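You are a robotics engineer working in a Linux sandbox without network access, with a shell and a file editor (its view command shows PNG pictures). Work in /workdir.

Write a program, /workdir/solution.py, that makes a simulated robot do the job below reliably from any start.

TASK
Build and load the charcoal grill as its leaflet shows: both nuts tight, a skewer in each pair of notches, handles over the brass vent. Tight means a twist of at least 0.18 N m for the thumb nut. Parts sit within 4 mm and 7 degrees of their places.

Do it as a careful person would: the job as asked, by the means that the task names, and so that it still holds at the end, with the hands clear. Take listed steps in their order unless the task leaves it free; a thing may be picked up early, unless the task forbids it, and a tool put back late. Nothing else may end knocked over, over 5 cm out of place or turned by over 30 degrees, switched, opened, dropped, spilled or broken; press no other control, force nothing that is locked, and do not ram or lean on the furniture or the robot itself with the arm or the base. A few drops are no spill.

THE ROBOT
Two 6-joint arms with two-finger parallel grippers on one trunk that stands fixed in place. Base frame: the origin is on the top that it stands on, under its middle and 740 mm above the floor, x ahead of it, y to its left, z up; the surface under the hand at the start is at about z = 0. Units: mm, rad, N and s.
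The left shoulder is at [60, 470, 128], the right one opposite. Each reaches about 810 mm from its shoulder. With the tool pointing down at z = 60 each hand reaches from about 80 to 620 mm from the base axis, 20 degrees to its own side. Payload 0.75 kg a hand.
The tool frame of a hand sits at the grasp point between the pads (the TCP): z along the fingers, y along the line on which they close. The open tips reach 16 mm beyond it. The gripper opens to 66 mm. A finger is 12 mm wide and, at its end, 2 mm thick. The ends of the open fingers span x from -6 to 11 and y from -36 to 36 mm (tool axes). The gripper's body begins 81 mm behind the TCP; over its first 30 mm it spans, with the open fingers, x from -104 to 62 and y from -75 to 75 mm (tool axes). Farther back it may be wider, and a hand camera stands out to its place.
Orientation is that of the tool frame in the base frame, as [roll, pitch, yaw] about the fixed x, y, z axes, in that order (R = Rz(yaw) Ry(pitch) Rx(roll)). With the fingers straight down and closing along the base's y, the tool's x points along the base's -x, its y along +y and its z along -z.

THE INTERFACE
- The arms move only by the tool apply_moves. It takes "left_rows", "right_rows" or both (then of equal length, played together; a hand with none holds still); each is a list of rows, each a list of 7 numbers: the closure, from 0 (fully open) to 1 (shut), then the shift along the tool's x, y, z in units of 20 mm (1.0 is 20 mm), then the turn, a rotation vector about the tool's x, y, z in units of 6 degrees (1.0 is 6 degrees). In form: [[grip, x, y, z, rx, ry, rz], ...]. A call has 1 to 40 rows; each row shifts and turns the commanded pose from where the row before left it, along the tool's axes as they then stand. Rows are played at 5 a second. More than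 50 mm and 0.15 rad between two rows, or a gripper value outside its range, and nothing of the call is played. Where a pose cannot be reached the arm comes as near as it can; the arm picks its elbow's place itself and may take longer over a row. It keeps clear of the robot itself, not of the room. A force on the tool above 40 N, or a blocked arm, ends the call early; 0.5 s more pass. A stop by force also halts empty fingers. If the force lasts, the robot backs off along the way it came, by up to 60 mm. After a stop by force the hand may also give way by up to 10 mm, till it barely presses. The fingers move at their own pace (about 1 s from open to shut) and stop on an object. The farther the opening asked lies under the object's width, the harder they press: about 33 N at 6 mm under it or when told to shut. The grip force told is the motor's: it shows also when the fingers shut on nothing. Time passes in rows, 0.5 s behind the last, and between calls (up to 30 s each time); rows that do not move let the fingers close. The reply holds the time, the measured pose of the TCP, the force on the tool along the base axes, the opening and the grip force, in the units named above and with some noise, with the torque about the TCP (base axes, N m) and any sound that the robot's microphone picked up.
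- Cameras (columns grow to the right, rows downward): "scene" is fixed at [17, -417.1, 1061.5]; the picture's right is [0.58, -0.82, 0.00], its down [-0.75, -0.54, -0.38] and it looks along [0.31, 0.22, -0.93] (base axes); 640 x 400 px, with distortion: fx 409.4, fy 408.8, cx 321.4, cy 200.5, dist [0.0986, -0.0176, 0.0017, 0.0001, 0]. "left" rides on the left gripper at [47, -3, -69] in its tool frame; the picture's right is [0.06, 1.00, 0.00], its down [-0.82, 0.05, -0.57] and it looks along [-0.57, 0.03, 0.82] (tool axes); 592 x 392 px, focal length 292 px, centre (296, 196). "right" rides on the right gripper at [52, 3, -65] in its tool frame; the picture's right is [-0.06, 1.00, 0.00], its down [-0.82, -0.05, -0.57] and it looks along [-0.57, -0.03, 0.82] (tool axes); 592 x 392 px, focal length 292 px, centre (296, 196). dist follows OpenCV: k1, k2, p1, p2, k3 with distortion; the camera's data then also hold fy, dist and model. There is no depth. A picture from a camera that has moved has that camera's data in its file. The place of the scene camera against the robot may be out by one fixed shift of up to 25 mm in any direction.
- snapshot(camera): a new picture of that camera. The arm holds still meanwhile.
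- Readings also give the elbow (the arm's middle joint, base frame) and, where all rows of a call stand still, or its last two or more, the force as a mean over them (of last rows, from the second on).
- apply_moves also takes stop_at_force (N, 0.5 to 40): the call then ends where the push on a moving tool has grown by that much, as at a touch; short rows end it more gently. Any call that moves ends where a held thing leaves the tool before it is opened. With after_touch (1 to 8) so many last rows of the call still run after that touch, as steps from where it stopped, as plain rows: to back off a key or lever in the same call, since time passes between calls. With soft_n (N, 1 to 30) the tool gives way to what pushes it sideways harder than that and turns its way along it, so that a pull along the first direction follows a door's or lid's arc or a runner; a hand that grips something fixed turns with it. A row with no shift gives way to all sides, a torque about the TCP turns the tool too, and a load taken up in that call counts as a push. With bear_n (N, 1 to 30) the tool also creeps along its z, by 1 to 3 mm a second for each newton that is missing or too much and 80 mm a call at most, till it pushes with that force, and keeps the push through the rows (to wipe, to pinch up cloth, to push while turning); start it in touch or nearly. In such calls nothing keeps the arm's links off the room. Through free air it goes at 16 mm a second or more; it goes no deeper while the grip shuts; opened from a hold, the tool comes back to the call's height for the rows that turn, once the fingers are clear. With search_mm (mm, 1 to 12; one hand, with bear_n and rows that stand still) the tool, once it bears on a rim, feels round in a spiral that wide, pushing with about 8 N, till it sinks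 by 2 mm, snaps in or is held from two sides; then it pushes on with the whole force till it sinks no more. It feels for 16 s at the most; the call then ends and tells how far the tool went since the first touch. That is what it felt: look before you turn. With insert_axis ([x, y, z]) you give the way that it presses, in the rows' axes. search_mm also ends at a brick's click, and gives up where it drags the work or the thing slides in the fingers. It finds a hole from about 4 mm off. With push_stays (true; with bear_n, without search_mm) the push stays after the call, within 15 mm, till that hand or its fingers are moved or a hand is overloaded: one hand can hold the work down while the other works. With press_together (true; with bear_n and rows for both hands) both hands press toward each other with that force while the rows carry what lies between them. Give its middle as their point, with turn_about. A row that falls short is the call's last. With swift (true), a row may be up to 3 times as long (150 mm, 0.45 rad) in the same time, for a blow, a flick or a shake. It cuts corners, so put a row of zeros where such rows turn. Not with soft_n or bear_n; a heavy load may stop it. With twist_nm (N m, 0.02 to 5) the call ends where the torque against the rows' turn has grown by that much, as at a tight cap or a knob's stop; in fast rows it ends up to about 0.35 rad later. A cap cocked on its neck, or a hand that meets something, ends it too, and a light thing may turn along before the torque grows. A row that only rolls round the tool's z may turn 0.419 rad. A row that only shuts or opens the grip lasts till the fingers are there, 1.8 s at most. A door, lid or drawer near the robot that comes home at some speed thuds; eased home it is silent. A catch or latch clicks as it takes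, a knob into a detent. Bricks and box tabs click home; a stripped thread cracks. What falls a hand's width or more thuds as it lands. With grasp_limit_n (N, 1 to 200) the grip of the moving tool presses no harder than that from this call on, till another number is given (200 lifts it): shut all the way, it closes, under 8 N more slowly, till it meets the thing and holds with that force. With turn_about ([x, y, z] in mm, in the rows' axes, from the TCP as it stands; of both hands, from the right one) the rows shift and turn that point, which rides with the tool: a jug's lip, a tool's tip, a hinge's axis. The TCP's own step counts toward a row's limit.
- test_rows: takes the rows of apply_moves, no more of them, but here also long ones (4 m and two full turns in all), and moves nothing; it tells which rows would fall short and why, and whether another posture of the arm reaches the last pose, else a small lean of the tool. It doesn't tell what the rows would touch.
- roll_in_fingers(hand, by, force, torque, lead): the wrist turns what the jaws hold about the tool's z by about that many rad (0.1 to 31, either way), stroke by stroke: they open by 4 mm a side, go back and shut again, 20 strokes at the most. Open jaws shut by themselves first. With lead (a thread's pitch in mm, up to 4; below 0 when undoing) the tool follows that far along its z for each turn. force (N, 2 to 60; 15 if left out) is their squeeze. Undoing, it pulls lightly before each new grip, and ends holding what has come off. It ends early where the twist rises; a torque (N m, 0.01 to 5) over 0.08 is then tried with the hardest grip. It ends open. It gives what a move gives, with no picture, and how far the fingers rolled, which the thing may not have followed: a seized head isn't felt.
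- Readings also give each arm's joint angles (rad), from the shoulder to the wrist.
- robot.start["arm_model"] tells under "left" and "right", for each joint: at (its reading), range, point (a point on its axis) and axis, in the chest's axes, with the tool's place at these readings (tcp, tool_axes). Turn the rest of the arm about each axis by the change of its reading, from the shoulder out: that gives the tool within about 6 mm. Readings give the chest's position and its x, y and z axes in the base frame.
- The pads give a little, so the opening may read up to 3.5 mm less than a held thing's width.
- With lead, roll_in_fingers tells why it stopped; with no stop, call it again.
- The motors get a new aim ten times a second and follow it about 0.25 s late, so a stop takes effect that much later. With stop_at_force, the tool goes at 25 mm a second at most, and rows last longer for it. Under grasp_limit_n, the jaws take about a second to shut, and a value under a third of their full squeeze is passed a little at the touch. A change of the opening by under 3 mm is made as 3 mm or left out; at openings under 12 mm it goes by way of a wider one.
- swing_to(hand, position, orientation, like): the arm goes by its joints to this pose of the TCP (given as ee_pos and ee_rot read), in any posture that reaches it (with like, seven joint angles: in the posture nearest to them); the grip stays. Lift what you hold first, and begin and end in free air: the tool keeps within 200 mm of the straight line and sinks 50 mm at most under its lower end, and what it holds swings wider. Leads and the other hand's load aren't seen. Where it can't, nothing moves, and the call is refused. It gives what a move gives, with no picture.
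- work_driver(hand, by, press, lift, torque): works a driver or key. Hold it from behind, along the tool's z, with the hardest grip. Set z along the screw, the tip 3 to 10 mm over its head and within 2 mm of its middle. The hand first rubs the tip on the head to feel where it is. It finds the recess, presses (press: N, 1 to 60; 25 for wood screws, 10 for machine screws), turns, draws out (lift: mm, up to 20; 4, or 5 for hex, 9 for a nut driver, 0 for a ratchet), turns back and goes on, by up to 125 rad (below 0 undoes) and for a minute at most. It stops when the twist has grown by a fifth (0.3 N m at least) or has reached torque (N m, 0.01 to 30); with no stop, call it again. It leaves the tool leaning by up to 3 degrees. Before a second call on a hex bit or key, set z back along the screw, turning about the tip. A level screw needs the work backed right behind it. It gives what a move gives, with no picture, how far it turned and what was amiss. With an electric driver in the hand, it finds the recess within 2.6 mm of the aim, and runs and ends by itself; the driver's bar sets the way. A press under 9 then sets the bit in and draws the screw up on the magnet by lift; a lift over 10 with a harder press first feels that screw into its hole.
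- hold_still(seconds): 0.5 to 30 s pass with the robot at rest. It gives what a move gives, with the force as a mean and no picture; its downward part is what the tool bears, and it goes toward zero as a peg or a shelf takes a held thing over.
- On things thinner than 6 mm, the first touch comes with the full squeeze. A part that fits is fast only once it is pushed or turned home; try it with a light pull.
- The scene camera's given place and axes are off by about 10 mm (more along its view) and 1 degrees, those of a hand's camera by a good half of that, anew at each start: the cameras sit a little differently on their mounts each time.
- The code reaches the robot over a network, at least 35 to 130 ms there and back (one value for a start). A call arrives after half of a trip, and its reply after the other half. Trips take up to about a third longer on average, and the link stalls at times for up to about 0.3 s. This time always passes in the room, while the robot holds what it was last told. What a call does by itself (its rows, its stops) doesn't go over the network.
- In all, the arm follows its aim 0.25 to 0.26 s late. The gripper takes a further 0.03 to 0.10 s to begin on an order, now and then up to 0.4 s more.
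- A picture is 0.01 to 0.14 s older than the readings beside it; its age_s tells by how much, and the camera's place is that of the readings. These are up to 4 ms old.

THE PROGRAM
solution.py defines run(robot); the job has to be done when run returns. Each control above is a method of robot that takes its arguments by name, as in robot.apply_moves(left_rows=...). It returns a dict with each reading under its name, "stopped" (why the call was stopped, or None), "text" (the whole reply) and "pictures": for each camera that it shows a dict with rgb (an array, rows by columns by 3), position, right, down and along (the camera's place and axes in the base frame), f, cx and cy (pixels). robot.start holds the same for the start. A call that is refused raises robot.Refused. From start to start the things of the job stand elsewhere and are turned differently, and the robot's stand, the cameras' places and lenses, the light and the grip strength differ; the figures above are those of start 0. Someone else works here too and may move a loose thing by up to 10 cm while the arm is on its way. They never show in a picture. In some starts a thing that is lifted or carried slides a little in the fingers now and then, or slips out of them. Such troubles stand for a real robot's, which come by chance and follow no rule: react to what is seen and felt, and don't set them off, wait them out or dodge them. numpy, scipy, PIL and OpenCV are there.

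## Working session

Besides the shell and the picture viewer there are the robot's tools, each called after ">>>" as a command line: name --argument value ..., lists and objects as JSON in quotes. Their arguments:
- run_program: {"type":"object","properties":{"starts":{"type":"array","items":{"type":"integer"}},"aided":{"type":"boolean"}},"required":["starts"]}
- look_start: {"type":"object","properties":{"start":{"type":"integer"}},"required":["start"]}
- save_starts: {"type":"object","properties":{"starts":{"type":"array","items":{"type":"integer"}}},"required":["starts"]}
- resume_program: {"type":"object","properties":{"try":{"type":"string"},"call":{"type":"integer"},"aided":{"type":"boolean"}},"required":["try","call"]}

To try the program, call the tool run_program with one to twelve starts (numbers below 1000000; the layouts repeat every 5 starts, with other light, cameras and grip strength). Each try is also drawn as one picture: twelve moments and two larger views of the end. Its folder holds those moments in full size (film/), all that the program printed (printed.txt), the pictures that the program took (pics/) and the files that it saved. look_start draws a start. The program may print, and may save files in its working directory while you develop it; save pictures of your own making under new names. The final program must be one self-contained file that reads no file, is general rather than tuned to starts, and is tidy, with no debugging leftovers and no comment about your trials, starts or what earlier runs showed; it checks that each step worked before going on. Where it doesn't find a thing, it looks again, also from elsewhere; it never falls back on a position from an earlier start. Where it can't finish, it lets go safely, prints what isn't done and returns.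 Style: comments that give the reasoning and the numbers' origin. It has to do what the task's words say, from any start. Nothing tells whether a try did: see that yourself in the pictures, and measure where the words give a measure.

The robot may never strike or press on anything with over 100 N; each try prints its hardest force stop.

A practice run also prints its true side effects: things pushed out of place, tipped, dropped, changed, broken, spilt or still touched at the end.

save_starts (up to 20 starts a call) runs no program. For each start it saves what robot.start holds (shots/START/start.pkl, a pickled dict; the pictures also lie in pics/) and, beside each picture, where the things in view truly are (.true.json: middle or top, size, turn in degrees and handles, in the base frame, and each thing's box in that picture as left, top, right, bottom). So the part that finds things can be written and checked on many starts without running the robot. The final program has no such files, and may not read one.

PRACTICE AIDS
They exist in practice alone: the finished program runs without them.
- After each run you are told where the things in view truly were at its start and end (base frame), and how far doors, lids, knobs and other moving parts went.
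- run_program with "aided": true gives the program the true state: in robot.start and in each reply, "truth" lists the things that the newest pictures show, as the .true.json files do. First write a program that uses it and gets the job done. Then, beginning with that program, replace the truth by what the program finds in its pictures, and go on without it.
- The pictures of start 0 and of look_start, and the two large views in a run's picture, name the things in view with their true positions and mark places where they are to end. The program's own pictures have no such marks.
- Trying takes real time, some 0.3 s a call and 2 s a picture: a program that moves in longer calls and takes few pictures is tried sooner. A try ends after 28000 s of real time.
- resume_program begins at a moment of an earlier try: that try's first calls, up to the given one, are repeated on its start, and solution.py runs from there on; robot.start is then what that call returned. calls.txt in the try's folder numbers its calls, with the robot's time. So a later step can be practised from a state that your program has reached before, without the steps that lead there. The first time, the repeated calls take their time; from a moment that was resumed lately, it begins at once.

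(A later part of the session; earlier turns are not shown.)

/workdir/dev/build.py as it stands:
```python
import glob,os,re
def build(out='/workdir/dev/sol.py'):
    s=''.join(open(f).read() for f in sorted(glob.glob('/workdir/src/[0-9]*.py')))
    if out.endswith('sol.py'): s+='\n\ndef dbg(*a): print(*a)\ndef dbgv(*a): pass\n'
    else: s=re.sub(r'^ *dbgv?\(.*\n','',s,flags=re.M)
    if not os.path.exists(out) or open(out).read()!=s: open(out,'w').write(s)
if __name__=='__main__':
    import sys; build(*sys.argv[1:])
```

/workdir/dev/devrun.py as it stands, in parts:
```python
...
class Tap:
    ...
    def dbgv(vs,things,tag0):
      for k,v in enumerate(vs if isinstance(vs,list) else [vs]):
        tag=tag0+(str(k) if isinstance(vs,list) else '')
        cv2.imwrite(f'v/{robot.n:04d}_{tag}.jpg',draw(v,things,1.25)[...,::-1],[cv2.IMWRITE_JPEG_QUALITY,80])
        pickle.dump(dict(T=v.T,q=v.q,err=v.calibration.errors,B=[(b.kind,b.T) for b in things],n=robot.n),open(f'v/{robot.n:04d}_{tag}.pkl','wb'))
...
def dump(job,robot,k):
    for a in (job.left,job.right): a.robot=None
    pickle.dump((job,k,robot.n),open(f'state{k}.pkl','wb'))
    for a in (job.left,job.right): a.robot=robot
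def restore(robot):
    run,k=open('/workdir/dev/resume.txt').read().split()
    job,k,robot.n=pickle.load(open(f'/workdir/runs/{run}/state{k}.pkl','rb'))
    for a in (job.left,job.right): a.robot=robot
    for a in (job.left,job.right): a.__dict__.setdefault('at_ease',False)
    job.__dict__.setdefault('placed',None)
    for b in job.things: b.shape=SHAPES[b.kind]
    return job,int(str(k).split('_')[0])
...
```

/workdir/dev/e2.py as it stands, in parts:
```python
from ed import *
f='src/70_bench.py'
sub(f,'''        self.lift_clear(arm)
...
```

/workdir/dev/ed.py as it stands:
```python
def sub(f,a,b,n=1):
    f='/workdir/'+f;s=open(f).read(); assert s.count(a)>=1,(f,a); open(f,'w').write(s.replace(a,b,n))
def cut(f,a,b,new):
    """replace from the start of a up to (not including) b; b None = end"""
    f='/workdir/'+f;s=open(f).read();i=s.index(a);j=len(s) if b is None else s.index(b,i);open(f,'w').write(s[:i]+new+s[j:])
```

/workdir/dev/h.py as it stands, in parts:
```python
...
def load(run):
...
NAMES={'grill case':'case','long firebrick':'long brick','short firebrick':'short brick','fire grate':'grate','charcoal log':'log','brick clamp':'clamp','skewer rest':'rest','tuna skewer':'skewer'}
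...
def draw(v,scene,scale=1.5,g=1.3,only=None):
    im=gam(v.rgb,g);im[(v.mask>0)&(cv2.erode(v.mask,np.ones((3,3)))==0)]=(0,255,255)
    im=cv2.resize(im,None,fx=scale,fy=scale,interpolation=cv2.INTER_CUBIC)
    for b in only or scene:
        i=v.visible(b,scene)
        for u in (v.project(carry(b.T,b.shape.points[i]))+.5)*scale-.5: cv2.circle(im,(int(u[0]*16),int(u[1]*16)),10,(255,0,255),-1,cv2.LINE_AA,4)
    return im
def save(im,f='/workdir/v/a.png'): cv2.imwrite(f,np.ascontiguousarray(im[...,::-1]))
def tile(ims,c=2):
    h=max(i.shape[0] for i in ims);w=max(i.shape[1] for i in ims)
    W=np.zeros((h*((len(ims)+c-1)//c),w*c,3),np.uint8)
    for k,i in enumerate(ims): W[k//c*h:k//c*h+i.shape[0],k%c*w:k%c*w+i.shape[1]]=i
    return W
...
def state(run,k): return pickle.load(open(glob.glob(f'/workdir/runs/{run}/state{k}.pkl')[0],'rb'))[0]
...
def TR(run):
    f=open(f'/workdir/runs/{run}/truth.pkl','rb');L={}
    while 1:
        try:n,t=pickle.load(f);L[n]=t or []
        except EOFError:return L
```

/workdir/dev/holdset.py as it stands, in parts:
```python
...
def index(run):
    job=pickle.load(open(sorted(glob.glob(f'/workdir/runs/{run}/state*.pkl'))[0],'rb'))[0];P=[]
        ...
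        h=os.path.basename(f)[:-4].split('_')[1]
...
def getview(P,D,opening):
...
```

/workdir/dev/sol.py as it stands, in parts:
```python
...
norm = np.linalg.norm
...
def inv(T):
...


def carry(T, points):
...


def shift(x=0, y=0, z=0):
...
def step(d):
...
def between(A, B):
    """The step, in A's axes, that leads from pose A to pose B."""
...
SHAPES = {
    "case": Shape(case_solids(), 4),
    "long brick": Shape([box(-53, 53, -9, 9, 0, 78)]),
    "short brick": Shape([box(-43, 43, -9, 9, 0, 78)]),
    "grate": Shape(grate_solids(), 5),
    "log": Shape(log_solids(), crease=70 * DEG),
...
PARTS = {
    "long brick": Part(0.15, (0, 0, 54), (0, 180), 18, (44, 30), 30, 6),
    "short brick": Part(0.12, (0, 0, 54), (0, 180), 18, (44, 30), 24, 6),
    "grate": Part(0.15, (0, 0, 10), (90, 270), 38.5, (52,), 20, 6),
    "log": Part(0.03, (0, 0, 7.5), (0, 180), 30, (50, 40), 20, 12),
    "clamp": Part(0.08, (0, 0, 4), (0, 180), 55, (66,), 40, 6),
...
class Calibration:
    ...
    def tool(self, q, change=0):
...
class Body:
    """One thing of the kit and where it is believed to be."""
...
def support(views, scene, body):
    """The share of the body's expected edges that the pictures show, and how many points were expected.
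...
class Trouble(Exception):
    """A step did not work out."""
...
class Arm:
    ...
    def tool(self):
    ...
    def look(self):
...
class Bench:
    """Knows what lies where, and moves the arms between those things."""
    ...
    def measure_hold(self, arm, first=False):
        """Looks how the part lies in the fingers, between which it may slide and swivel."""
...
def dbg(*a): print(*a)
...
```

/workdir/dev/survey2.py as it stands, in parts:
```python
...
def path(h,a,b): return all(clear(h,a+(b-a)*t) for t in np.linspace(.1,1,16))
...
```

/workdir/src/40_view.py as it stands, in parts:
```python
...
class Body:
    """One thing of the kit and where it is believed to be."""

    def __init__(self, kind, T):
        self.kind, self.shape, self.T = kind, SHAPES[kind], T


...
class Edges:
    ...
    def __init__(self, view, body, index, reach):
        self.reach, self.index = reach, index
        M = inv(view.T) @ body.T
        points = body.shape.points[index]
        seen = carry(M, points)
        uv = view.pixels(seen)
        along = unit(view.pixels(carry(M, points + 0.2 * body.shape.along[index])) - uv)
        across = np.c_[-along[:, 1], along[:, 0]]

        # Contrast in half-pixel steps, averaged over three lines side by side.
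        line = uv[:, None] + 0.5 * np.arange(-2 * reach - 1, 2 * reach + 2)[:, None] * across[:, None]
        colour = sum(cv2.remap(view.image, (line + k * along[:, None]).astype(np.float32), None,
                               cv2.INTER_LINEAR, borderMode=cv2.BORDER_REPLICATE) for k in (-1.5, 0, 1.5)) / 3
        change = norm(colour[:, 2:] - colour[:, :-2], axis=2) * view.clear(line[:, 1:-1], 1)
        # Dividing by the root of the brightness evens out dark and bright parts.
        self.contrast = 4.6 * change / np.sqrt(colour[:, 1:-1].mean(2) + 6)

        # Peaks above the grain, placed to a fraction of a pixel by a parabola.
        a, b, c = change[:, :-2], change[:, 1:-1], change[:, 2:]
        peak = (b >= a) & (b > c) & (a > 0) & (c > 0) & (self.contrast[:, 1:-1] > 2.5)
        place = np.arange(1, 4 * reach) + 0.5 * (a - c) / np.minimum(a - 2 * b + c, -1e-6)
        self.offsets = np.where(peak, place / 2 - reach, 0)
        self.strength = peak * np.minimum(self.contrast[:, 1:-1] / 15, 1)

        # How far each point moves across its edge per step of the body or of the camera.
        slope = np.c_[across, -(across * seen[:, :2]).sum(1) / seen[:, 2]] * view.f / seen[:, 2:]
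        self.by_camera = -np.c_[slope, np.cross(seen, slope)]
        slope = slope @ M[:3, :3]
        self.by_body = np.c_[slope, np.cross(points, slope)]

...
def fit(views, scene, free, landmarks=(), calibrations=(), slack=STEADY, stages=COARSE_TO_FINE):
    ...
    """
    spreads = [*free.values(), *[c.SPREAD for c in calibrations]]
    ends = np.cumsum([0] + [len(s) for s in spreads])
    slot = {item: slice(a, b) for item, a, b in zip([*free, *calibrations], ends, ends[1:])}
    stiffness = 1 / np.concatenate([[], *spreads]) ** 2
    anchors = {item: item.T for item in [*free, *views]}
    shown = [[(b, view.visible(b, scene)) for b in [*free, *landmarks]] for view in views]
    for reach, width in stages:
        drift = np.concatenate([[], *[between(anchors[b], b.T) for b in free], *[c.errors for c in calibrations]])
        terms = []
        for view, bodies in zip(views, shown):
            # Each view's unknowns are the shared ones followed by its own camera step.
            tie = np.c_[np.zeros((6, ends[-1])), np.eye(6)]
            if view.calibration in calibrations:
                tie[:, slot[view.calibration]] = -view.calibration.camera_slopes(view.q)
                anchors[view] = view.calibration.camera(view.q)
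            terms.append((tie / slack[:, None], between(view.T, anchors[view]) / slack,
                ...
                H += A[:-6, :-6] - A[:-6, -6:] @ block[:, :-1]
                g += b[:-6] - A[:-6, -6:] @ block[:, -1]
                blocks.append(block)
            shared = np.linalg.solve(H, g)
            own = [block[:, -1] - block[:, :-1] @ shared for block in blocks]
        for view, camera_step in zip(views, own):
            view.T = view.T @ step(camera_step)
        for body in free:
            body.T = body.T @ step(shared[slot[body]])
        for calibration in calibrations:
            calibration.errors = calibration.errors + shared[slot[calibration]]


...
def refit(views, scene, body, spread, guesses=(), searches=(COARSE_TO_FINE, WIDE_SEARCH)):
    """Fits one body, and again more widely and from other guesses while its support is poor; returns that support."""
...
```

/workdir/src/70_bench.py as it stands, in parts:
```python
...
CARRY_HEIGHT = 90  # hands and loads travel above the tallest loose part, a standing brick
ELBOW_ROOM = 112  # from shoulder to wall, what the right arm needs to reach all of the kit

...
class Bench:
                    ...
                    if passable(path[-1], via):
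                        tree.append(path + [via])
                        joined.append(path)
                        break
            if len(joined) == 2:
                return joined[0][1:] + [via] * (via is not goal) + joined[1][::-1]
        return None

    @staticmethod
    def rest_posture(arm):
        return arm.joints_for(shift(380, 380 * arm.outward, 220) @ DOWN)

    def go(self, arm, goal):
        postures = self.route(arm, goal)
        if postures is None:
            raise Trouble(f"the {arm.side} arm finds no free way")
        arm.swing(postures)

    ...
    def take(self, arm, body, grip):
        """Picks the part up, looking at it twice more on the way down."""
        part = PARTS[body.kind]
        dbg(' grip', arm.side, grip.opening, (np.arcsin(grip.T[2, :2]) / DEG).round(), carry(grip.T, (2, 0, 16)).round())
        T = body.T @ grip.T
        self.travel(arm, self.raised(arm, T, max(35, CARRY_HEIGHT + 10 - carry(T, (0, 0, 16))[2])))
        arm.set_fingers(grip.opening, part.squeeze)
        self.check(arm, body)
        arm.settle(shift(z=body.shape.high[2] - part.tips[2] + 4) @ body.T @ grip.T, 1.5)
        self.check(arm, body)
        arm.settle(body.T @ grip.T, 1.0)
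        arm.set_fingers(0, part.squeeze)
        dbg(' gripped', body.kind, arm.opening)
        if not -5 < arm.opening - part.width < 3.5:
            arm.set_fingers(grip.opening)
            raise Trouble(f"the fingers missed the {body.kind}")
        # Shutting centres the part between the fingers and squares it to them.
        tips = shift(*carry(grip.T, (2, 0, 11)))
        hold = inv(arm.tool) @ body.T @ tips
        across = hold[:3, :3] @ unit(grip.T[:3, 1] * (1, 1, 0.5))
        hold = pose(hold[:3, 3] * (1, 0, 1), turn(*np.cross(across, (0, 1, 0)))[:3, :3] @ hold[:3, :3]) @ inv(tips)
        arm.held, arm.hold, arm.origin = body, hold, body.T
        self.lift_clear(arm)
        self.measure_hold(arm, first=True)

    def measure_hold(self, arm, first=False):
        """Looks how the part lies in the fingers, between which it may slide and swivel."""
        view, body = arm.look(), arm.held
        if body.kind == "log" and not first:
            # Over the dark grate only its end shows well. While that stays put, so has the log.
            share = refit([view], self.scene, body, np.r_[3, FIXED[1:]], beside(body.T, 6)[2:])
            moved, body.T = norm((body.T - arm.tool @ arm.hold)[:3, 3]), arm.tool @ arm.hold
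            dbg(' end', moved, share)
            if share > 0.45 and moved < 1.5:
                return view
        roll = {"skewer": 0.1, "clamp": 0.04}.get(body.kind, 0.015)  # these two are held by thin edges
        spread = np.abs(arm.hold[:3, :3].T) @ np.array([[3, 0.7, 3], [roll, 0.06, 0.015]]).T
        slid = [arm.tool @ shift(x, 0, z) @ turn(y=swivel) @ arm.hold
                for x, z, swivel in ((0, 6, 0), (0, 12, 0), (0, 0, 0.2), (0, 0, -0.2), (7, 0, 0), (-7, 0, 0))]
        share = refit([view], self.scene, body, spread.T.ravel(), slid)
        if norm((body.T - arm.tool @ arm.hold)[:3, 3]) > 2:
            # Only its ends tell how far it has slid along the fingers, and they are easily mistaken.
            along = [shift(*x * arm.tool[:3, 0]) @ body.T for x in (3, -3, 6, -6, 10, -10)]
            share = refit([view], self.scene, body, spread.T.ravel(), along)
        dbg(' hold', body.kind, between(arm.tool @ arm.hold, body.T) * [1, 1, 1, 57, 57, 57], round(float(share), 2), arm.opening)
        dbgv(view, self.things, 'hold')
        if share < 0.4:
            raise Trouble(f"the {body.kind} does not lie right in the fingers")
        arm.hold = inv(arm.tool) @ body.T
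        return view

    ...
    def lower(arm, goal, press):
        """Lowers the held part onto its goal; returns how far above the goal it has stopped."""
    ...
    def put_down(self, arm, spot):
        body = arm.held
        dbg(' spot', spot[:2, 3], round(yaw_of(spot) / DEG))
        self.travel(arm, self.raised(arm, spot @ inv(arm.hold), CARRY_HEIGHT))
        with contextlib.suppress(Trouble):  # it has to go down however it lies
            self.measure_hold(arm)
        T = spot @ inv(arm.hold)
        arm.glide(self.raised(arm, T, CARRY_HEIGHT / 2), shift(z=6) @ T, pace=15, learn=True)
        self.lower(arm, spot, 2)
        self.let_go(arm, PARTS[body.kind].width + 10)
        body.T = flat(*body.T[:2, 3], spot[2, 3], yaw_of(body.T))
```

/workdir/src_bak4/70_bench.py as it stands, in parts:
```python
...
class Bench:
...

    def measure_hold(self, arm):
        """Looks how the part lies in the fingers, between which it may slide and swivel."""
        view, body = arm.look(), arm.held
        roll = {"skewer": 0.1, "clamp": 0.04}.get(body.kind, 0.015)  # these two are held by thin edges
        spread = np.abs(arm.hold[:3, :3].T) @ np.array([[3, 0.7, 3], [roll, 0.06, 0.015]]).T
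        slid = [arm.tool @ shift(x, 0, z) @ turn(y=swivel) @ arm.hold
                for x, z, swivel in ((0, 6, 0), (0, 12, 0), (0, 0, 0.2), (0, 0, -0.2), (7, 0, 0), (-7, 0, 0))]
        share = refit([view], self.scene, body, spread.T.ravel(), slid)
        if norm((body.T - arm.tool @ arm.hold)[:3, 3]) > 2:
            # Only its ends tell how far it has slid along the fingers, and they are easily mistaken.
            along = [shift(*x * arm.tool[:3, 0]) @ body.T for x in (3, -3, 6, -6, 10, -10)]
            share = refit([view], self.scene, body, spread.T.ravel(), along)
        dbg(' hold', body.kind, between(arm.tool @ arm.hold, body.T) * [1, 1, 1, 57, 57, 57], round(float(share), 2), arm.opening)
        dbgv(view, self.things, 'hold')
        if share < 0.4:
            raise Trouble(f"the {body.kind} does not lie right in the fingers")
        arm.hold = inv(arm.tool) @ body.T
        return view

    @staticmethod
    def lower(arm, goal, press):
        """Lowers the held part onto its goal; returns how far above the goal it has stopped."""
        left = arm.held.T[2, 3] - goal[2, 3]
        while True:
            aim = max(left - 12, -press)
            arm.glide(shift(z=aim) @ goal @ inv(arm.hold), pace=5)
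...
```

```bash
cd /workdir/dev && cat > sl.py <<'EOF'
from h import *
N=dict(NAMES);N['thumb nut']='nut'
B0=collections.defaultdict(list)
for run in sys.argv[1:]:
    L=TR(run);job=state(run,0);prev=None;side='right';H={}
    for l in open(f'/workdir/runs/{run}/dbg.txt'):
        if '  grip ' in l: side=l.split()[2];prev=None
        if '  hold ' not in l: continue
        n=int(l.split()[0]);kind=l.split('hold ')[1].split(' [')[0]
        D=pickle.load(open(f'/workdir/runs/{run}/v/{n:04d}_hold.pkl','rb'));tool=getattr(job,side).calibration.tool(D['q'])
        T=min((T for k,T in D['B'] if k==kind),key=lambda T:norm((T@shift(*PARTS[kind].tips)-tool)[:3,3]));c=carry(T,SHAPES[kind].centre)
        t=[t for t in L[n] if N.get(t['name'])==kind and norm(t['centre']-c)<30]
        if not t: continue
        cur=np.array([carry(inv(tool),t[0]['centre']),carry(inv(tool),c)])
        if prev is not None and (norm(cur[0]-prev[0])>3.5 or norm(cur[1]-prev[1])>3.5): print(run[-2:],n,kind,'true',(cur-prev)[0].round(),'believed',(cur-prev)[1].round(),'err',(cur[1]-cur[0]).round(),'tilt',t[0].get('tilt'),round(np.degrees(np.arccos(T[2,2]))))
        prev=cur
EOF
python sl.py 049_start{35,36,37,38,40,41,42,43,44} 045_start{29,32}
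```

```text
35 80 long brick true [-7. -0.  0.] believed [ 0.  0. -1.] err [ 0. -2. -0.] tilt 1 1
35 129 long brick true [ 3.  4. -0.] believed [-0. -0. -0.] err [ 2. -4. -1.] tilt 1 0
35 138 long brick true [ 0.  0. -1.] believed [-4. -0.  2.] err [-3. -4.  1.] tilt 1 3
35 205 long brick true [ 4.  2. -0.] believed [-1. -0.  1.] err [-1. -3.  1.] tilt 1 1
35 254 long brick true [ 4.  4. -0.] believed [-1. -0.  1.] err [ 0. -5.  0.] tilt 1 1
35 303 short brick true [-6. -2.  1.] believed [-0.  0.  0.] err [1. 2. 0.] tilt 0 0
35 351 short brick true [-3.  4.  0.] believed [ 0.  0. -0.] err [-2. -4.  0.] tilt 0 0
35 359 short brick true [ 3. -2.  0.] believed [-0. -0.  0.] err [-5. -2.  1.] tilt 1 0
35 380 grate true [ 5. -3. -1.] believed [-0. -0.  0.] err [-3. -1.  1.] tilt 0 0
35 418 log true [ 5. -3.  0.] believed [ 0.  0. -0.] err [-2. -1. -0.] tilt 0 0
35 448 log true [ 7. -2. -1.] believed [ 0.  0. -1.] err [-3. -1. -1.] tilt 2 1
35 487 log true [ 7. -4. -1.] believed [ 0.  0. -0.] err [-3. -2.  1.] tilt 1 1
35 575 clamp true [-6.  5. -0.] believed [-0.  0. -0.] err [-3. -4. -0.] tilt 1 1
35 593 clamp true [-7. -7. -1.] believed [ 0.  0. -0.] err [ 4.  2. -0.] tilt 1 0
35 815 rest true [ 7. -5. -5.] believed [-2. -1.  3.] err [ 8. -2. 20.] tilt 22 14
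35 821 rest true [-10.   3.   6.] believed [-0.  1.  0.] err [17. -5. 13.] tilt 11 6
35 844 rest true [3. 4. 4.] believed [-0. -0.  0.] err [-4. -5.  4.] tilt 2 4
35 938 skewer true [ 3. -0.  2.] believed [-0.  0.  0.] err [-5. -2.  2.] tilt 10 10
36 79 long brick true [-2. -4. -0.] believed [ 0. -0. -0.] err [1. 1. 0.] tilt 0 0
36 287 short brick true [-4. -1. -1.] believed [-0. -0.  0.] err [ 1. -2.  0.] tilt 0 0
36 305 short brick true [-3.  3. -1.] believed [-0. -0.  0.] err [ 2. -1.  1.] tilt 0 1
36 334 grate true [ 3. -2. -1.] believed [ 0.  0. -0.] err [ 1. -2.  1.] tilt 1 0
36 368 log true [ 1.  6. -1.] believed [ 0.  0. -0.] err [ 3. -3.  0.] tilt 2 0
36 424 log true [ 2.  3. -1.] believed [ 0.  0. -0.] err [ 2. -2.  0.] tilt 1 0
36 457 log true [-3. -1. -2.] believed [ 0. -0. -0.] err [-1.  1. -1.] tilt 1 1
36 549 log true [-2.  3. -1.] believed [-0.  0.  0.] err [ 0. -0.  1.] tilt 3 3
36 569 log true [-3.  3. -0.] believed [-0.  0. -0.] err [ 2. -2.  0.] tilt 2 0
36 606 clamp true [ 0. -4. -0.] believed [ 0.  0. -0.] err [-1.  1. -1.] tilt 1 0
36 624 clamp true [-3.  2.  1.] believed [ 0. -0. -0.] err [ 2. -3. -1.] tilt 1 0
36 662 clamp true [-1. -4. -0.] believed [ 0.  0. -0.] err [-1.  1. -1.] tilt 0 1
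36 901 rest true [ 1. -1.  0.] believed [ 2. -0. -4.] err [-0.  2.  1.] tilt 2 2
37 79 long brick true [ 4. -2. -0.] believed [-0.  0.  0.] err [-2.  3.  0.] tilt 1 0
37 128 long brick true [-3. -3.  0.] believed [-1.  0. -0.] err [-2.  2.  1.] tilt 1 1
37 230 long brick true [-4. -4.  0.] believed [-0. -0. -0.] err [-1.  2.  1.] tilt 1 1
37 281 short brick true [-5. -2.  0.] believed [ 0. -0. -0.] err [1. 0. 1.] tilt 1 1
37 330 short brick true [-5. -2. -1.] believed [-0. -0.  0.] err [2. 1. 1.] tilt 0 0
37 500 clamp true [ 7. -0. -0.] believed [-0.  0. -0.] err [-3. -2. -1.] tilt 0 1
37 518 clamp true [-4. -2.  0.] believed [ 0.  0. -0.] err [ 2. -0. -0.] tilt 1 1
37 557 clamp true [-4. -6. -3.] believed [ 0.  0. -0.] err [3. 3. 0.] tilt 1 1
38 112 long brick true [-3.  2. -0.] believed [-0. -0.  0.] err [-3. -5.  1.] tilt 1 0
38 130 long brick true [-6. -3.  1.] believed [ 0. -0. -0.] err [ 3. -2.  0.] tilt 1 0
38 179 long brick true [-6. -3.  1.] believed [ 1.  0. -0.] err [ 3. -1.  0.] tilt 1 0
38 228 long brick true [-5. -2.  1.] believed [ 0.  0. -0.] err [ 2. -2.  1.] tilt 1 0
38 277 short brick true [-1.  7. -0.] believed [-0.  0. -0.] err [ 2. -4.  1.] tilt 1 0
38 355 grate true [ 2. 11. -2.] believed [0. 0. 0.] err [-2. -4.  1.] tilt 0 0
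38 390 log true [ 7.  4. -1.] believed [ 0.  0. -1.] err [-1. -4. -0.] tilt 1 1
38 422 log true [ 7.  1. -1.] believed [ 0.  0. -0.] err [-1. -4. -0.] tilt 1 1
38 457 log true [-4.  7. -4.] believed [-0. -0. -0.] err [-1. -4.  0.] tilt 1 0
38 505 clamp true [-3.  2.  1.] believed [-0.  0. -0.] err [-0. -5. -1.] tilt 0 0
38 540 clamp true [-8. -7. -1.] believed [-0.  0. -0.] err [ 0.  5. -1.] tilt 0 0
38 826 rest true [-0.  0.  0.] believed [-3.  0.  2.] err [ 1. -1.  3.] tilt 1 3
40 79 long brick true [-6.  1.  5.] believed [1. 0. 5.] err [ 1. -3.  1.] tilt 1 1
40 128 long brick true [ 3.  4. -1.] believed [-0.  0. -0.] err [ 0. -5.  2.] tilt 1 0
40 178 long brick true [4. 3. 0.] believed [-0.  0. -0.] err [-0. -3.  1.] tilt 1 0
40 228 long brick true [ 4.  5. -0.] believed [-0.  0.  0.] err [-0. -4.  1.] tilt 1 0
40 277 short brick true [-5. -2. -0.] believed [-0.  0.  0.] err [0. 3. 1.] tilt 1 0
40 326 short brick true [-3.  3.  1.] believed [-0. -0.  0.] err [-2. -3.  1.] tilt 1 0
40 355 grate true [ 4. -2. -0.] believed [-0.  0. -0.] err [-2. -2.  1.] tilt 1 0
40 387 log true [ 5. -2.  0.] believed [-0. -0.  0.] err [-2. -2. -0.] tilt 1 0
40 416 log true [ 7. -1.  0.] believed [ 0. -0. -0.] err [-3. -1.  0.] tilt 1 1
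40 449 log true [ 7. -2. -0.] believed [-0. -0.  2.] err [-3. -2.  2.] tilt 8 0
40 480 clamp true [-5.  1.  0.] believed [-0. -0.  0.] err [-3. -4. -1.] tilt 0 0
40 547 clamp true [-6.  6. -1.] believed [-0. -0.  0.] err [-3. -5. -0.] tilt 1 1
40 566 clamp true [-6. -6.  1.] believed [-0.  0. -0.] err [ 4.  1. -0.] tilt 1 0
40 788 rest true [ 8. -5.  1.] believed [1. 0. 5.] err [-6.  2.  3.] tilt 21 19
40 794 rest true [-2.  7.  2.] believed [0. 0. 0.] err [-3. -5.  1.] tilt 2 1
40 816 rest true [ 1.  7. -0.] believed [ 3. -0. -5.] err [ 1. -3.  1.] tilt 4 3
40 927 skewer true [4. 0. 2.] believed [-1. -0.  1.] err [-4. -2. -0.] tilt 10 10
41 167 long brick true [-0. -3.  5.] believed [1. 0. 5.] err [1. 2. 0.] tilt 0 1
41 198 long brick true [1. 1. 7.] believed [-0. -0.  6.] err [-2.  2.  1.] tilt 0 0
41 380 log true [ 1.  5. -1.] believed [ 0.  0. -0.] err [ 2. -2.  0.] tilt 1 0
41 414 log true [ 2.  2. -1.] believed [ 6. -0. -3.] err [ 7. -1. -3.] tilt 12 5
41 453 log true [-4.  2. -2.] believed [-0.  0.  0.] err [ 1. -2. -0.] tilt 0 1
41 540 clamp true [-1. -4.  0.] believed [-0.  0. -0.] err [-1.  2. -1.] tilt 0 0
41 838 rest true [ 0. -1.  0.] believed [-2. -1.  3.] err [-1.  2.  2.] tilt 2 3
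42 79 long brick true [ 2. -2.  1.] believed [ 0. -0. -0.] err [0. 2. 0.] tilt 0 0
42 128 long brick true [-4. -4. -0.] believed [-1. -0.  0.] err [-1.  3.  1.] tilt 1 1
42 232 long brick true [-4. -4.  0.] believed [-0.  0.  0.] err [-1.  3.  1.] tilt 0 0
42 263 short brick true [-0.  3.  4.] believed [0. 0. 4.] err [-4. -1.  1.] tilt 0 0
42 281 short brick true [-5. -2. -0.] believed [-0.  0.  0.] err [2. 1. 1.] tilt 1 0
42 329 short brick true [-5. -2. -1.] believed [0. 0. 0.] err [2. 0. 1.] tilt 1 0
42 358 grate true [-2.  1.  4.] believed [-0. -0.  6.] err [ 2. -0.  1.] tilt 0 0
42 395 log true [-3.  2. -1.] believed [ 1. -1. -3.] err [ 4. -1. -4.] tilt 2 5
42 484 log true [-2.  0. -0.] believed [-2.  1.  6.] err [ 4. -1.  0.] tilt 6 7
42 533 log true [-4.  2. -0.] believed [-0. -0. -0.] err [ 3. -0. -0.] tilt 1 1
42 579 log true [-0. -1. -0.] believed [ 3. -0. -2.] err [ 5. -1. -1.] tilt 1 1
42 692 log true [ 1. -4.  1.] believed [-4.  0.  3.] err [-0.  3.  1.] tilt 4 3
42 717 log true [-1.  4.  0.] believed [-0.  0. -0.] err [ 2. -0.  0.] tilt 2 0
42 751 clamp true [ 6. -1.  0.] believed [-0.  0. -0.] err [-3. -2. -1.] tilt 0 0
42 769 clamp true [-4. -2.  1.] believed [-0. -0. -0.] err [ 2. -1. -1.] tilt 1 1
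42 806 clamp true [-5. -5. -3.] believed [0. 0. 0.] err [3. 2. 0.] tilt 1 1
42 1062 rest true [ 1. -1. -0.] believed [-0.  0.  4.] err [-1.  3.  4.] tilt 4 3
42 1157 skewer true [-2.  0.  3.] believed [-1.  0.  5.] err [ 2. -0.  2.] tilt 8 10
43 111 long brick true [1. 4. 0.] believed [-0.  0.  0.] err [ 3. -1.  0.] tilt 1 0
43 142 long brick true [-4.  2. -1.] believed [-0.  0.  0.] err [-3. -5.  1.] tilt 1 0
43 160 long brick true [-7. -2.  0.] believed [-0.  0. -0.] err [ 3. -3.  0.] tilt 1 0
43 210 long brick true [-6. -2. -0.] believed [ 0.  0. -0.] err [ 3. -2.  0.] tilt 1 0
43 284 long brick true [-7. -2. -1.] believed [-0. -0.  0.] err [ 2. -2.  1.] tilt 0 0
43 315 short brick true [ 5. -1.  5.] believed [0. 0. 5.] err [1. 5. 1.] tilt 1 1
43 335 short brick true [0. 8. 1.] believed [-0.  0. -0.] err [ 1. -4.  1.] tilt 1 0
43 383 short brick true [-3.  1.  0.] believed [0. 0. 0.] err [ 1. -5.  1.] tilt 0 0
43 391 short brick true [ 3. -1. -0.] believed [-0. -0. -0.] err [-3. -4.  1.] tilt 0 0
43 439 grate true [ 3. 11. -1.] believed [ 0. -0. -1.] err [-2. -4.  0.] tilt 0 1
43 470 log true [ 8.  3. -0.] believed [-0. -0. -0.] err [-1. -4. -1.] tilt 1 0
43 500 log true [8. 2. 1.] believed [0. 0. 0.] err [-2. -4. -1.] tilt 1 1
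43 532 log true [-4.  8. -2.] believed [ 0.  0. -0.] err [-2. -4.  0.] tilt 1 0
43 627 clamp true [-9. -8. -1.] believed [-0.  0. -0.] err [ 0.  5. -0.] tilt 1 1
43 938 skewer true [ 0. -1.  5.] believed [-0. -0.  5.] err [-3. -4.  0.] tilt 12 12
44 265 long brick true [ 2. -0.  5.] believed [ 0. -0.  6.] err [-2. -0.  1.] tilt 1 1
29 244 long brick true [0. 1. 3.] believed [-4.  0.  2.] err [-4. -1. -1.] tilt 0 2
29 394 grate true [-1.  0.  3.] believed [0. 0. 5.] err [-0.  0.  1.] tilt 1 1
29 585 clamp true [-3. -1. -0.] believed [ 0.  0. -0.] err [ 1.  1. -1.] tilt 0 0
29 841 rest true [ 0. -0.  0.] believed [10.  0.  3.] err [10.  0.  2.] tilt 0 1
29 879 rest true [-0. -1. -0.] believed [ 3. -1. -5.] err [-1. -1. -2.] tilt 2 8
29 886 rest true [-1. -0.  1.] believed [23.  1.  4.] err [22. -0.  1.] tilt 1 2
32 128 long brick true [-4. -4.  1.] believed [-0. -0.  0.] err [-1.  3.  0.] tilt 1 0
32 229 long brick true [-4. -4.  0.] believed [-0.  0. -0.] err [-0.  3.  0.] tilt 1 0
32 278 short brick true [-4. -2. -1.] believed [-1. -0.  1.] err [1. 1. 1.] tilt 1 0
32 326 short brick true [-6. -1. -1.] believed [-0.  0.  0.] err [2. 1. 1.] tilt 0 0
32 417 log true [-3.  2. -0.] believed [ 0.  0. -0.] err [ 2. -1. -0.] tilt 1 0
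32 484 clamp true [ 6.  0. -0.] believed [-0.  0. -0.] err [-3. -2. -1.] tilt 0 0
32 502 clamp true [-5. -1. -0.] believed [-0. -0.  0.] err [ 2. -1. -0.] tilt 0 0
32 543 clamp true [-5. -5. -3.] believed [ 0.  0. -0.] err [3. 2. 0.] tilt 1 1
```

```bash
cd /workdir/dev && cat > hs.py <<'EOF'
from holdset import *
import multiprocessing as mp
N=dict(NAMES);N['thumb nut']='nut'
runs=['049_start%d'%k for k in (35,36,37,38,40,41,42,43,44)]+['045_start29','045_start32']
def chains(run):
    f=f'/tmp/hs_{run}.pkl'
    if os.path.exists(f): return pickle.load(open(f,'rb'))
    L=TR(run);job,P=index(run);out=[];case=None
    for l in open(f'/workdir/runs/{run}/dbg.txt'):
        if '  grip ' in l: out.append([])
        if '  hold ' not in l: continue
        n=int(l.split()[0]);kind=l.split('hold ')[1].split(' [')[0]
        D=pickle.load(open(f'/workdir/runs/{run}/v/{n:04d}_hold.pkl','rb'));v=getview(P,D,float(l.split()[-1]))
        if v is None: continue
        tool=v.calibration.tool(v.q)
        i=min((i for i,(k,T) in enumerate(D['B']) if k==kind),key=lambda i:norm((D['B'][i][1]@shift(*PARTS[kind].tips)-tool)[:3,3]));T=D['B'][i][1]
        d=np.array(l.split('[')[1].split(']')[0].split(),float)/[1,1,1,57,57,57]
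        c=carry(T,SHAPES[kind].centre);t=[t for t in L[n] if N.get(t['name'])==kind and norm(t['centre']-c)<30]
        case=min(((abs(m-n),m,x) for m,ts in L.items() for x in ts if x['name']=='grill case'),key=lambda a:a[0])[2];C=D['B'][0][1]
        tr=None
        if t and norm(carry(inv(C),c)[:2]/(175,90))<1.1: tr=np.array(t[0]['centre'])+np.r_[C[:2,3]-case['centre'][:2],0]
        out[-1].append((n,kind,v,D['B'],i,tool,inv(tool)@T@inv(step(d)),tr))
    out=[c for c in out if c];pickle.dump(out,open(f,'wb'));return out
class A: pass
sol.dbg=lambda *a:0
def one(arg):
    run,mode=arg;R=[]
    for ch in chains(run):
        a=A();a.hold=ch[0][6];a.opening=0
        for k,(n,kind,v,B,i,tool,_,tr) in enumerate(ch):
            B=[Body(*b) for b in B];b=B[i];a.look=lambda:v;a.held=b;a.tool=tool
            if mode!='log':
                b.T=tool@a.hold;j=A();j.scene=j.things=B
                try:
                    if mode!='none': Bench.measure_hold(j,a)
                except Trouble: print('trouble',run,n,kind)
            if tr is not None: R.append((kind,run[-2:],n,b.shape.centre-carry(inv(b.T),tr),support([v],B,b)[0]))
    return R
def test(mode):
    with mp.Pool(6) as p: R=sum(p.map(one,[(r,mode) for r in runs]),[])
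    print(mode)
    for kind in PARTS:
        r=[x for x in R if x[0]==kind]
        if not r: continue
        E=np.array([x[3] for x in r]);m=np.median(E,0)
        print(f'  {kind:12}',len(E),'med',m.round(1),'sd',E.std(0).round(1),'sup',np.percentile([x[4] for x in r],[0,10]),[(x[1],x[2],*x[3][::2].round().astype(int).tolist()) for x in r if abs(x[3]-m).max()>2.6][:6])
if __name__=='__main__':
    for m in sys.argv[1:]: test(m)
EOF
nproc; time python hs.py log none
```

```text
2
log
  long brick   137 med [ 1.4 -0.  -0.6] sd [0.9 0.7 0.5] sup [0.8 0.9] [('35', 138, 4, -1), ('32', 182, -2, 1)]
  short brick  69 med [ 0.5 -0.1 -0.7] sd [0.9 0.6 0.5] sup [0.82 0.91] [('35', 359, -2, 0), ('29', 373, 4, -1)]
  grate        33 med [ 0.  -0.3 -1. ] sd [0.5 0.5 0.3] sup [0.61 0.62] []
  log          103 med [-0.1 -0.1  0.1] sd [0.9 0.5 1.1] sup [0.53 0.63] [('36', 584, -1, 3), ('41', 414, -5, 3), ('41', 416, -3, 1), ('41', 425, -3, 1), ('42', 395, -2, 4), ('42', 397, -2, 6)]
  clamp        60 med [-0.4 -0.4  0.5] sd [0.7 0.5 0.4] sup [0.73 0.85] []
  rest         69 med [ 0.8 -0.2 -1.5] sd [3.7 0.6 3.4] sup [0.47 0.69] [('35', 812, -8, -20), ('35', 821, -5, -21), ('35', 840, -2, -5), ('38', 826, 4, -4), ('40', 853, 5, -4), ('40', 864, 4, -4)]
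  skewer       34 med [ 1.  -0.4 -1. ] sd [1.  0.6 1.2] sup [0.62 0.71] [('35', 938, 0, -4), ('35', 940, 1, -4)]
none
  long brick   137 med [-0.2 -0.   0.1] sd [0.7 0.7 1.4] sup [0.   0.31] [('40', 79, 0, 5), ('40', 81, 0, 5), ('40', 88, -1, 5), ('41', 167, 1, 5), ('41', 169, 1, 5), ('41', 176, 1, 5)]
  short brick  69 med [-0.1 -0.1  0.3] sd [0.8 0.6 0.4] sup [0.32 0.48] []
  grate        33 med [-0.2 -0.  -1.1] sd [0.5 0.7 2.1] sup [0.16 0.19] [('42', 358, 0, 4), ('42', 360, 0, 4), ('42', 370, 0, 5), ('29', 394, 0, 4), ('29', 396, 0, 4), ('29', 405, 0, 4)]
  log          103 med [ 0.2 -0.  -0.7] sd [0.6 0.5 0.8] sup [0.19 0.33] []
  clamp        60 med [-0.1 -0.3 -0. ] sd [0.8 0.5 0.8] sup [0.26 0.48] [('35', 593, -2, -3), ('35', 610, -2, -3)]
  rest         69 med [ 0.1  0.1 -0.2] sd [0.9 1.2 0.7] sup [0.11 0.52] [('35', 812, -1, -1), ('35', 821, -1, 0), ('40', 785, -1, 2), ('42', 1088, 0, 3), ('42', 1098, 0, 3)]
  skewer       34 med [ 0.6 -0.3  0.3] sd [0.9 0.8 1.8] sup [0.29 0.41] [('42', 1157, 0, 4), ('42', 1159, 0, 4), ('42', 1166, 1, 5), ('43', 938, 1, 5), ('43', 940, 2, 5), ('43', 944, 1, 5)]
real	0m12.559s
user	0m16.001s
sys	0m6.905s
```

```bash
cd /workdir/dev && cat > e3.py <<'EOF'
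from ed import *
f='src/70_bench.py'
sub(f,'self.measure_hold(arm, first=True)','self.measure_hold(arm)')
cut(f,'    def measure_hold','    @staticmethod\n    def lower(','''    def measure_hold(self, arm):
        """Looks whether the part has sunk or swivelled between the pads; returns the picture."""
        view, body = arm.look(), arm.held
        seen = Body(body.kind, body.T, shift(*carry(inv(arm.hold), PADS)))
        # Sizes are given along the pads, across them and upward, and sorted into the part's axes.
        order = [0, 1, 2, 3, 4, 5] if abs(arm.hold[1, 1]) > 0.7 else [1, 0, 2, 4, 3, 5]
        roll = {"skewer": 0.1, "log": 0.04, "clamp": 0.04}.get(body.kind, 0.015)  # these are held by their edges
        guesses = [seen.moved(np.array([0, 0, -sunk, 0, swivel, 0])[order])
                   for sunk, swivel in ((5, 0), (10, 0), (0, 0.15), (0, -0.15))]
        share = refit([view], [b for b in self.scene if b is not body], seen,
                      np.array([sol.XS, 0.7, 3, roll, 0.06, 0.015])[order], guesses)
        change = between(body.T @ seen.pivot, seen.T @ seen.pivot)
        dbg(' hold', body.kind, change * [1, 1, 1, 57, 57, 57], round(float(share), 2), arm.opening)
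        # From so near, the camera errs by a millimetre or two, which is more than the grip did.
        slant = 2 / norm(body.shape.corners - seen.pivot[:3, 3], axis=1).max()
        change[np.abs(change) < np.array([np.inf, 2, 2, 2 * DEG, slant, slant])[order]] = 0
        if share > 0.4:
            body.T = body.T @ seen.pivot @ step(change) @ inv(seen.pivot)
            arm.hold = inv(arm.tool) @ body.T
        dbgv(view, self.things, 'hold')
        if share < 0.4:
            raise Trouble(f"the {body.kind} does not lie right in the fingers")
        return view

'''.replace('sol.XS','XS'))
sub(f,'tips = shift(*carry(grip.T, (2, 0, 11)))','tips = shift(*carry(grip.T, PADS))')
sub(f,'ELBOW_ROOM = 112','XS = 0.15\nPADS = (2, 0, 11)  # where the fingers hold a part, in the tool frame\nELBOW_ROOM = 112')
f='src/40_view.py'
sub(f,'''    """One thing of the kit and where it is believed to be."""

    def __init__(self, kind, T):
        self.kind, self.shape, self.T = kind, SHAPES[kind], T
''','''    """One thing and where it is believed to be; a fit turns it about its pivot."""

    def __init__(self, kind, T, pivot=np.eye(4)):
        self.kind, self.shape, self.T, self.pivot = kind, SHAPES[kind], T, pivot

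    def moved(self, d):
        return self.T @ self.pivot @ step(d) @ inv(self.pivot)
''')
sub(f,'np.cross(points, slope)]','np.cross(points - body.pivot[:3, 3], slope)]')
sub(f,'''        drift = np.concatenate([[], *[between(anchors[b], b.T) for b in free], *[c.errors for c in calibrations]])''','''        drift = np.concatenate([[], *[between(anchors[b] @ b.pivot, b.T @ b.pivot) for b in free],
                                *[c.errors for c in calibrations]])''')
sub(f,'body.T = body.T @ step(shared[slot[body]])','body.T = body.moved(shared[slot[body]])')
sub('dev/devrun.py',"for b in job.things: b.shape=SHAPES[b.kind]","for b in job.things+job.room+job.own_body: b.shape=SHAPES[b.kind];b.pivot=np.eye(4)")
sub('dev/hs.py',"    run,mode=arg;R=[]\n","    run,mode=arg;R=[]\n    if mode[0]=='0': sol.XS=float(mode)\n")
sub('dev/hs.py',"Pool(6)","Pool(2)")
EOF
python e3.py && time python hs.py 0.15 0.05
```

```text
0.15
  long brick   137 med [-0.2 -0.   0. ] sd [0.7 0.7 0.7] sup [0.05 0.41] [('37', 232, -2, -5), ('40', 79, -3, 5)]
  short brick  69 med [ 0.  -0.1  0.2] sd [0.8 0.6 0.5] sup [0.32 0.48] []
  grate        33 med [-0.2 -0.1 -1.2] sd [0.5 0.7 0.4] sup [0.42 0.53] []
  log          103 med [ 0.2 -0.  -0.6] sd [0.6 0.5 0.7] sup [0.19 0.33] []
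  clamp        60 med [-0.1 -0.3  0. ] sd [0.8 0.5 0.5] sup [0.26 0.52] []
  rest         69 med [ 0.2  0.1 -0.3] sd [0.9 0.5 4. ] sup [0.23 0.56] [('35', 812, 2, -24), ('35', 821, 2, -23), ('35', 840, -2, -5), ('36', 956, 0, -4), ('29', 879, 1, -4), ('29', 886, 1, -3)]
  skewer       34 med [ 0.6 -0.3 -0.6] sd [0.9 0.8 1.6] sup [0.34 0.5 ] [('40', 929, 2, -5), ('40', 934, 1, -6), ('29', 910, 1, -3)]
0.05
  long brick   137 med [-0.2 -0.   0. ] sd [0.7 0.7 0.7] sup [0.05 0.41] [('37', 232, -2, -5), ('40', 79, -3, 5)]
  short brick  69 med [ 0.  -0.1  0.2] sd [0.8 0.6 0.5] sup [0.32 0.48] []
  grate        33 med [-0.2 -0.1 -1.2] sd [0.5 0.7 0.4] sup [0.45 0.52] []
  log          103 med [ 0.1 -0.  -0.5] sd [0.6 0.5 0.7] sup [0.19 0.33] []
  clamp        60 med [-0.1 -0.3  0. ] sd [0.8 0.5 0.5] sup [0.26 0.52] []
  rest         69 med [ 0.1  0.1 -0.3] sd [0.9 0.5 2.9] sup [0.16 0.54] [('35', 812, 2, -21), ('35', 821, -1, -10), ('35', 840, -2, -4), ('36', 956, 0, -4), ('37', 918, -1, -3), ('29', 879, 1, -4)]
  skewer       34 med [ 0.6 -0.3 -0.6] sd [0.9 0.8 1.7] sup [0.35 0.45] [('40', 929, 2, -6), ('40', 934, 1, -6), ('29', 910, 1, -4)]
real	0m50.667s
user	1m33.376s
sys	0m3.067s
```

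```bash
cd /workdir/dev && cat > hs2.py <<'EOF'
from hs import *
ims=[]
for tag in sys.argv[1:]:
    r,m=tag.split('/');run=[x for x in runs if x.endswith(r)][0]
    for ch in chains(run):
        if int(m) not in [c[0] for c in ch]: continue
        a=A();a.hold=ch[0][6];a.opening=0
        for k,(n,kind,v,B,i,tool,_,tr) in enumerate(ch):
            B=[Body(*b) for b in B];b=B[i];a.look=lambda:v;a.held=b;a.tool=tool;b.T=tool@a.hold;j=A();j.scene=j.things=B
            s=Body(kind,b.T);h0=refit([v],[x for x in B if x is not b],s,np.r_[.15,.3,.15,FIXED[3:]],[],[COARSE_TO_FINE])
            sol.dbg=lambda *x:print(r,n,*x[1:4],'H0',round(h0,2),between(b.T,s.T)[:3])
            with contextlib.suppress(Trouble): Bench.measure_hold(j,a)
            if n==int(m): ims.append(draw(v,B,1.1,only=[b]))
save(tile(ims,2))
EOF
python hs2.py 37/232 40/79 35/812 36/956 40/929 29/879
```

```text
37 227 long brick [ 0.01 -0.11 -0.62  0.18 -1.2   0.17] 0.9 H0 0.79 [ 0.03 -0.03  0.02]
37 230 long brick [ 0.02 -0.18 -0.45  0.16 -0.95 -0.04] 0.93 H0 0.91 [ 0.03 -0.24 -0.01]
37 232 long brick [ 0.    0.11 -5.13 -0.05  0.32 -0.  ] 0.81 H0 0.82 [ 0.03 -0.3   0.02]
37 239 long brick [ 0.02 -0.11  4.56  0.18 -0.65 -0.1 ] 1.0 H0 0.79 [-0.    0.24 -0.  ]
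40 76 long brick [ 0.02  0.23 -0.94 -0.04 -0.62 -0.19] 1.0 H0 0.91 [-0.02  0.22 -0.07]
40 79 long brick [-0.   -0.25 -1.79  0.13  5.65  0.36] 0.89 H0 0.35 [ 0.   -0.35 -0.  ]
40 81 long brick [ 0.02  0.2  -5.6  -0.07 -5.42 -0.2 ] 1.0 H0 0.33 [ 0.   -0.28 -0.01]
40 88 long brick [ 0.02  0.18 -0.03 -0.01 -0.18 -0.26] 1.0 H0 1.0 [0.03 0.28 0.03]
35 812 rest [-0.   -1.69 -0.26  1.25 15.17  3.83] 0.51 H0 0.17 [-0.    0.02  0.01]
35 815 rest [-0.13 -1.79  0.81  0.33 -8.14  1.11] 0.54 H0 0.25 [-0.01 -0.71 -0.02]
35 821 rest [ 0.01 -1.52  0.5   1.21 -0.06  0.06] 0.54 H0 0.5 [ 0.01 -1.39  0.03]
36 938 rest [ 0.    0.01 -0.37 -0.54 -0.72  0.  ] 0.85 H0 0.84 [ 0.02  0.08 -0.  ]
36 941 rest [ 0.   -0.13 -0.34 -1.16 -0.73  0.01] 0.92 H0 0.9 [ 0.02 -0.01 -0.  ]
36 943 rest [-0.02  0.09 -0.32 -0.72 -0.83  0.26] 0.93 H0 0.9 [ 0.03  0.1  -0.  ]
36 956 rest [ 0.01  0.13 -3.43 -0.19 -1.63 -0.1 ] 0.86 H0 0.85 [-0.    0.25 -0.02]
40 924 skewer [-0.03 -0.19 -0.65 -0.7   0.98 -0.07] 0.66 H0 0.68 [-0.02 -0.14 -0.01]
40 927 skewer [-0.   -0.18  1.07 -0.31  1.89 -0.17] 0.72 H0 0.69 [ 0.04 -0.19  0.02]
40 929 skewer [-0.01 -0.22  1.24 -2.53  1.69 -0.2 ] 0.76 H0 0.63 [-0.02 -0.21 -0.02]
40 934 skewer [ 0.01 -0.26  1.77 -0.41  0.9  -0.34] 0.81 H0 0.6 [ 0.03 -0.25  0.02]
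29 862 rest [ 0.04  0.3  -0.91 -0.79 -1.06 -0.13] 0.7 H0 0.56 [ 0.03  0.28 -0.  ]
29 865 rest [ 0.04  0.28 -0.8  -1.09 -0.91 -0.11] 0.77 H0 0.73 [ 0.01  0.31 -0.01]
29 867 rest [ 0.01  0.12  0.74 -0.9   0.54  0.13] 0.7 H0 0.61 [ 0.01  0.29 -0.  ]
29 879 rest [ 0.08  0.48 -3.01 -0.18  0.18 -0.14] 0.58 H0 0.46 [ 0.02  0.34 -0.01]
29 886 rest [ 0.25  0.41  1.37 -0.5   6.91 -0.16] 0.55 H0 0.36 [ 0.01  0.43 -0.  ]
```

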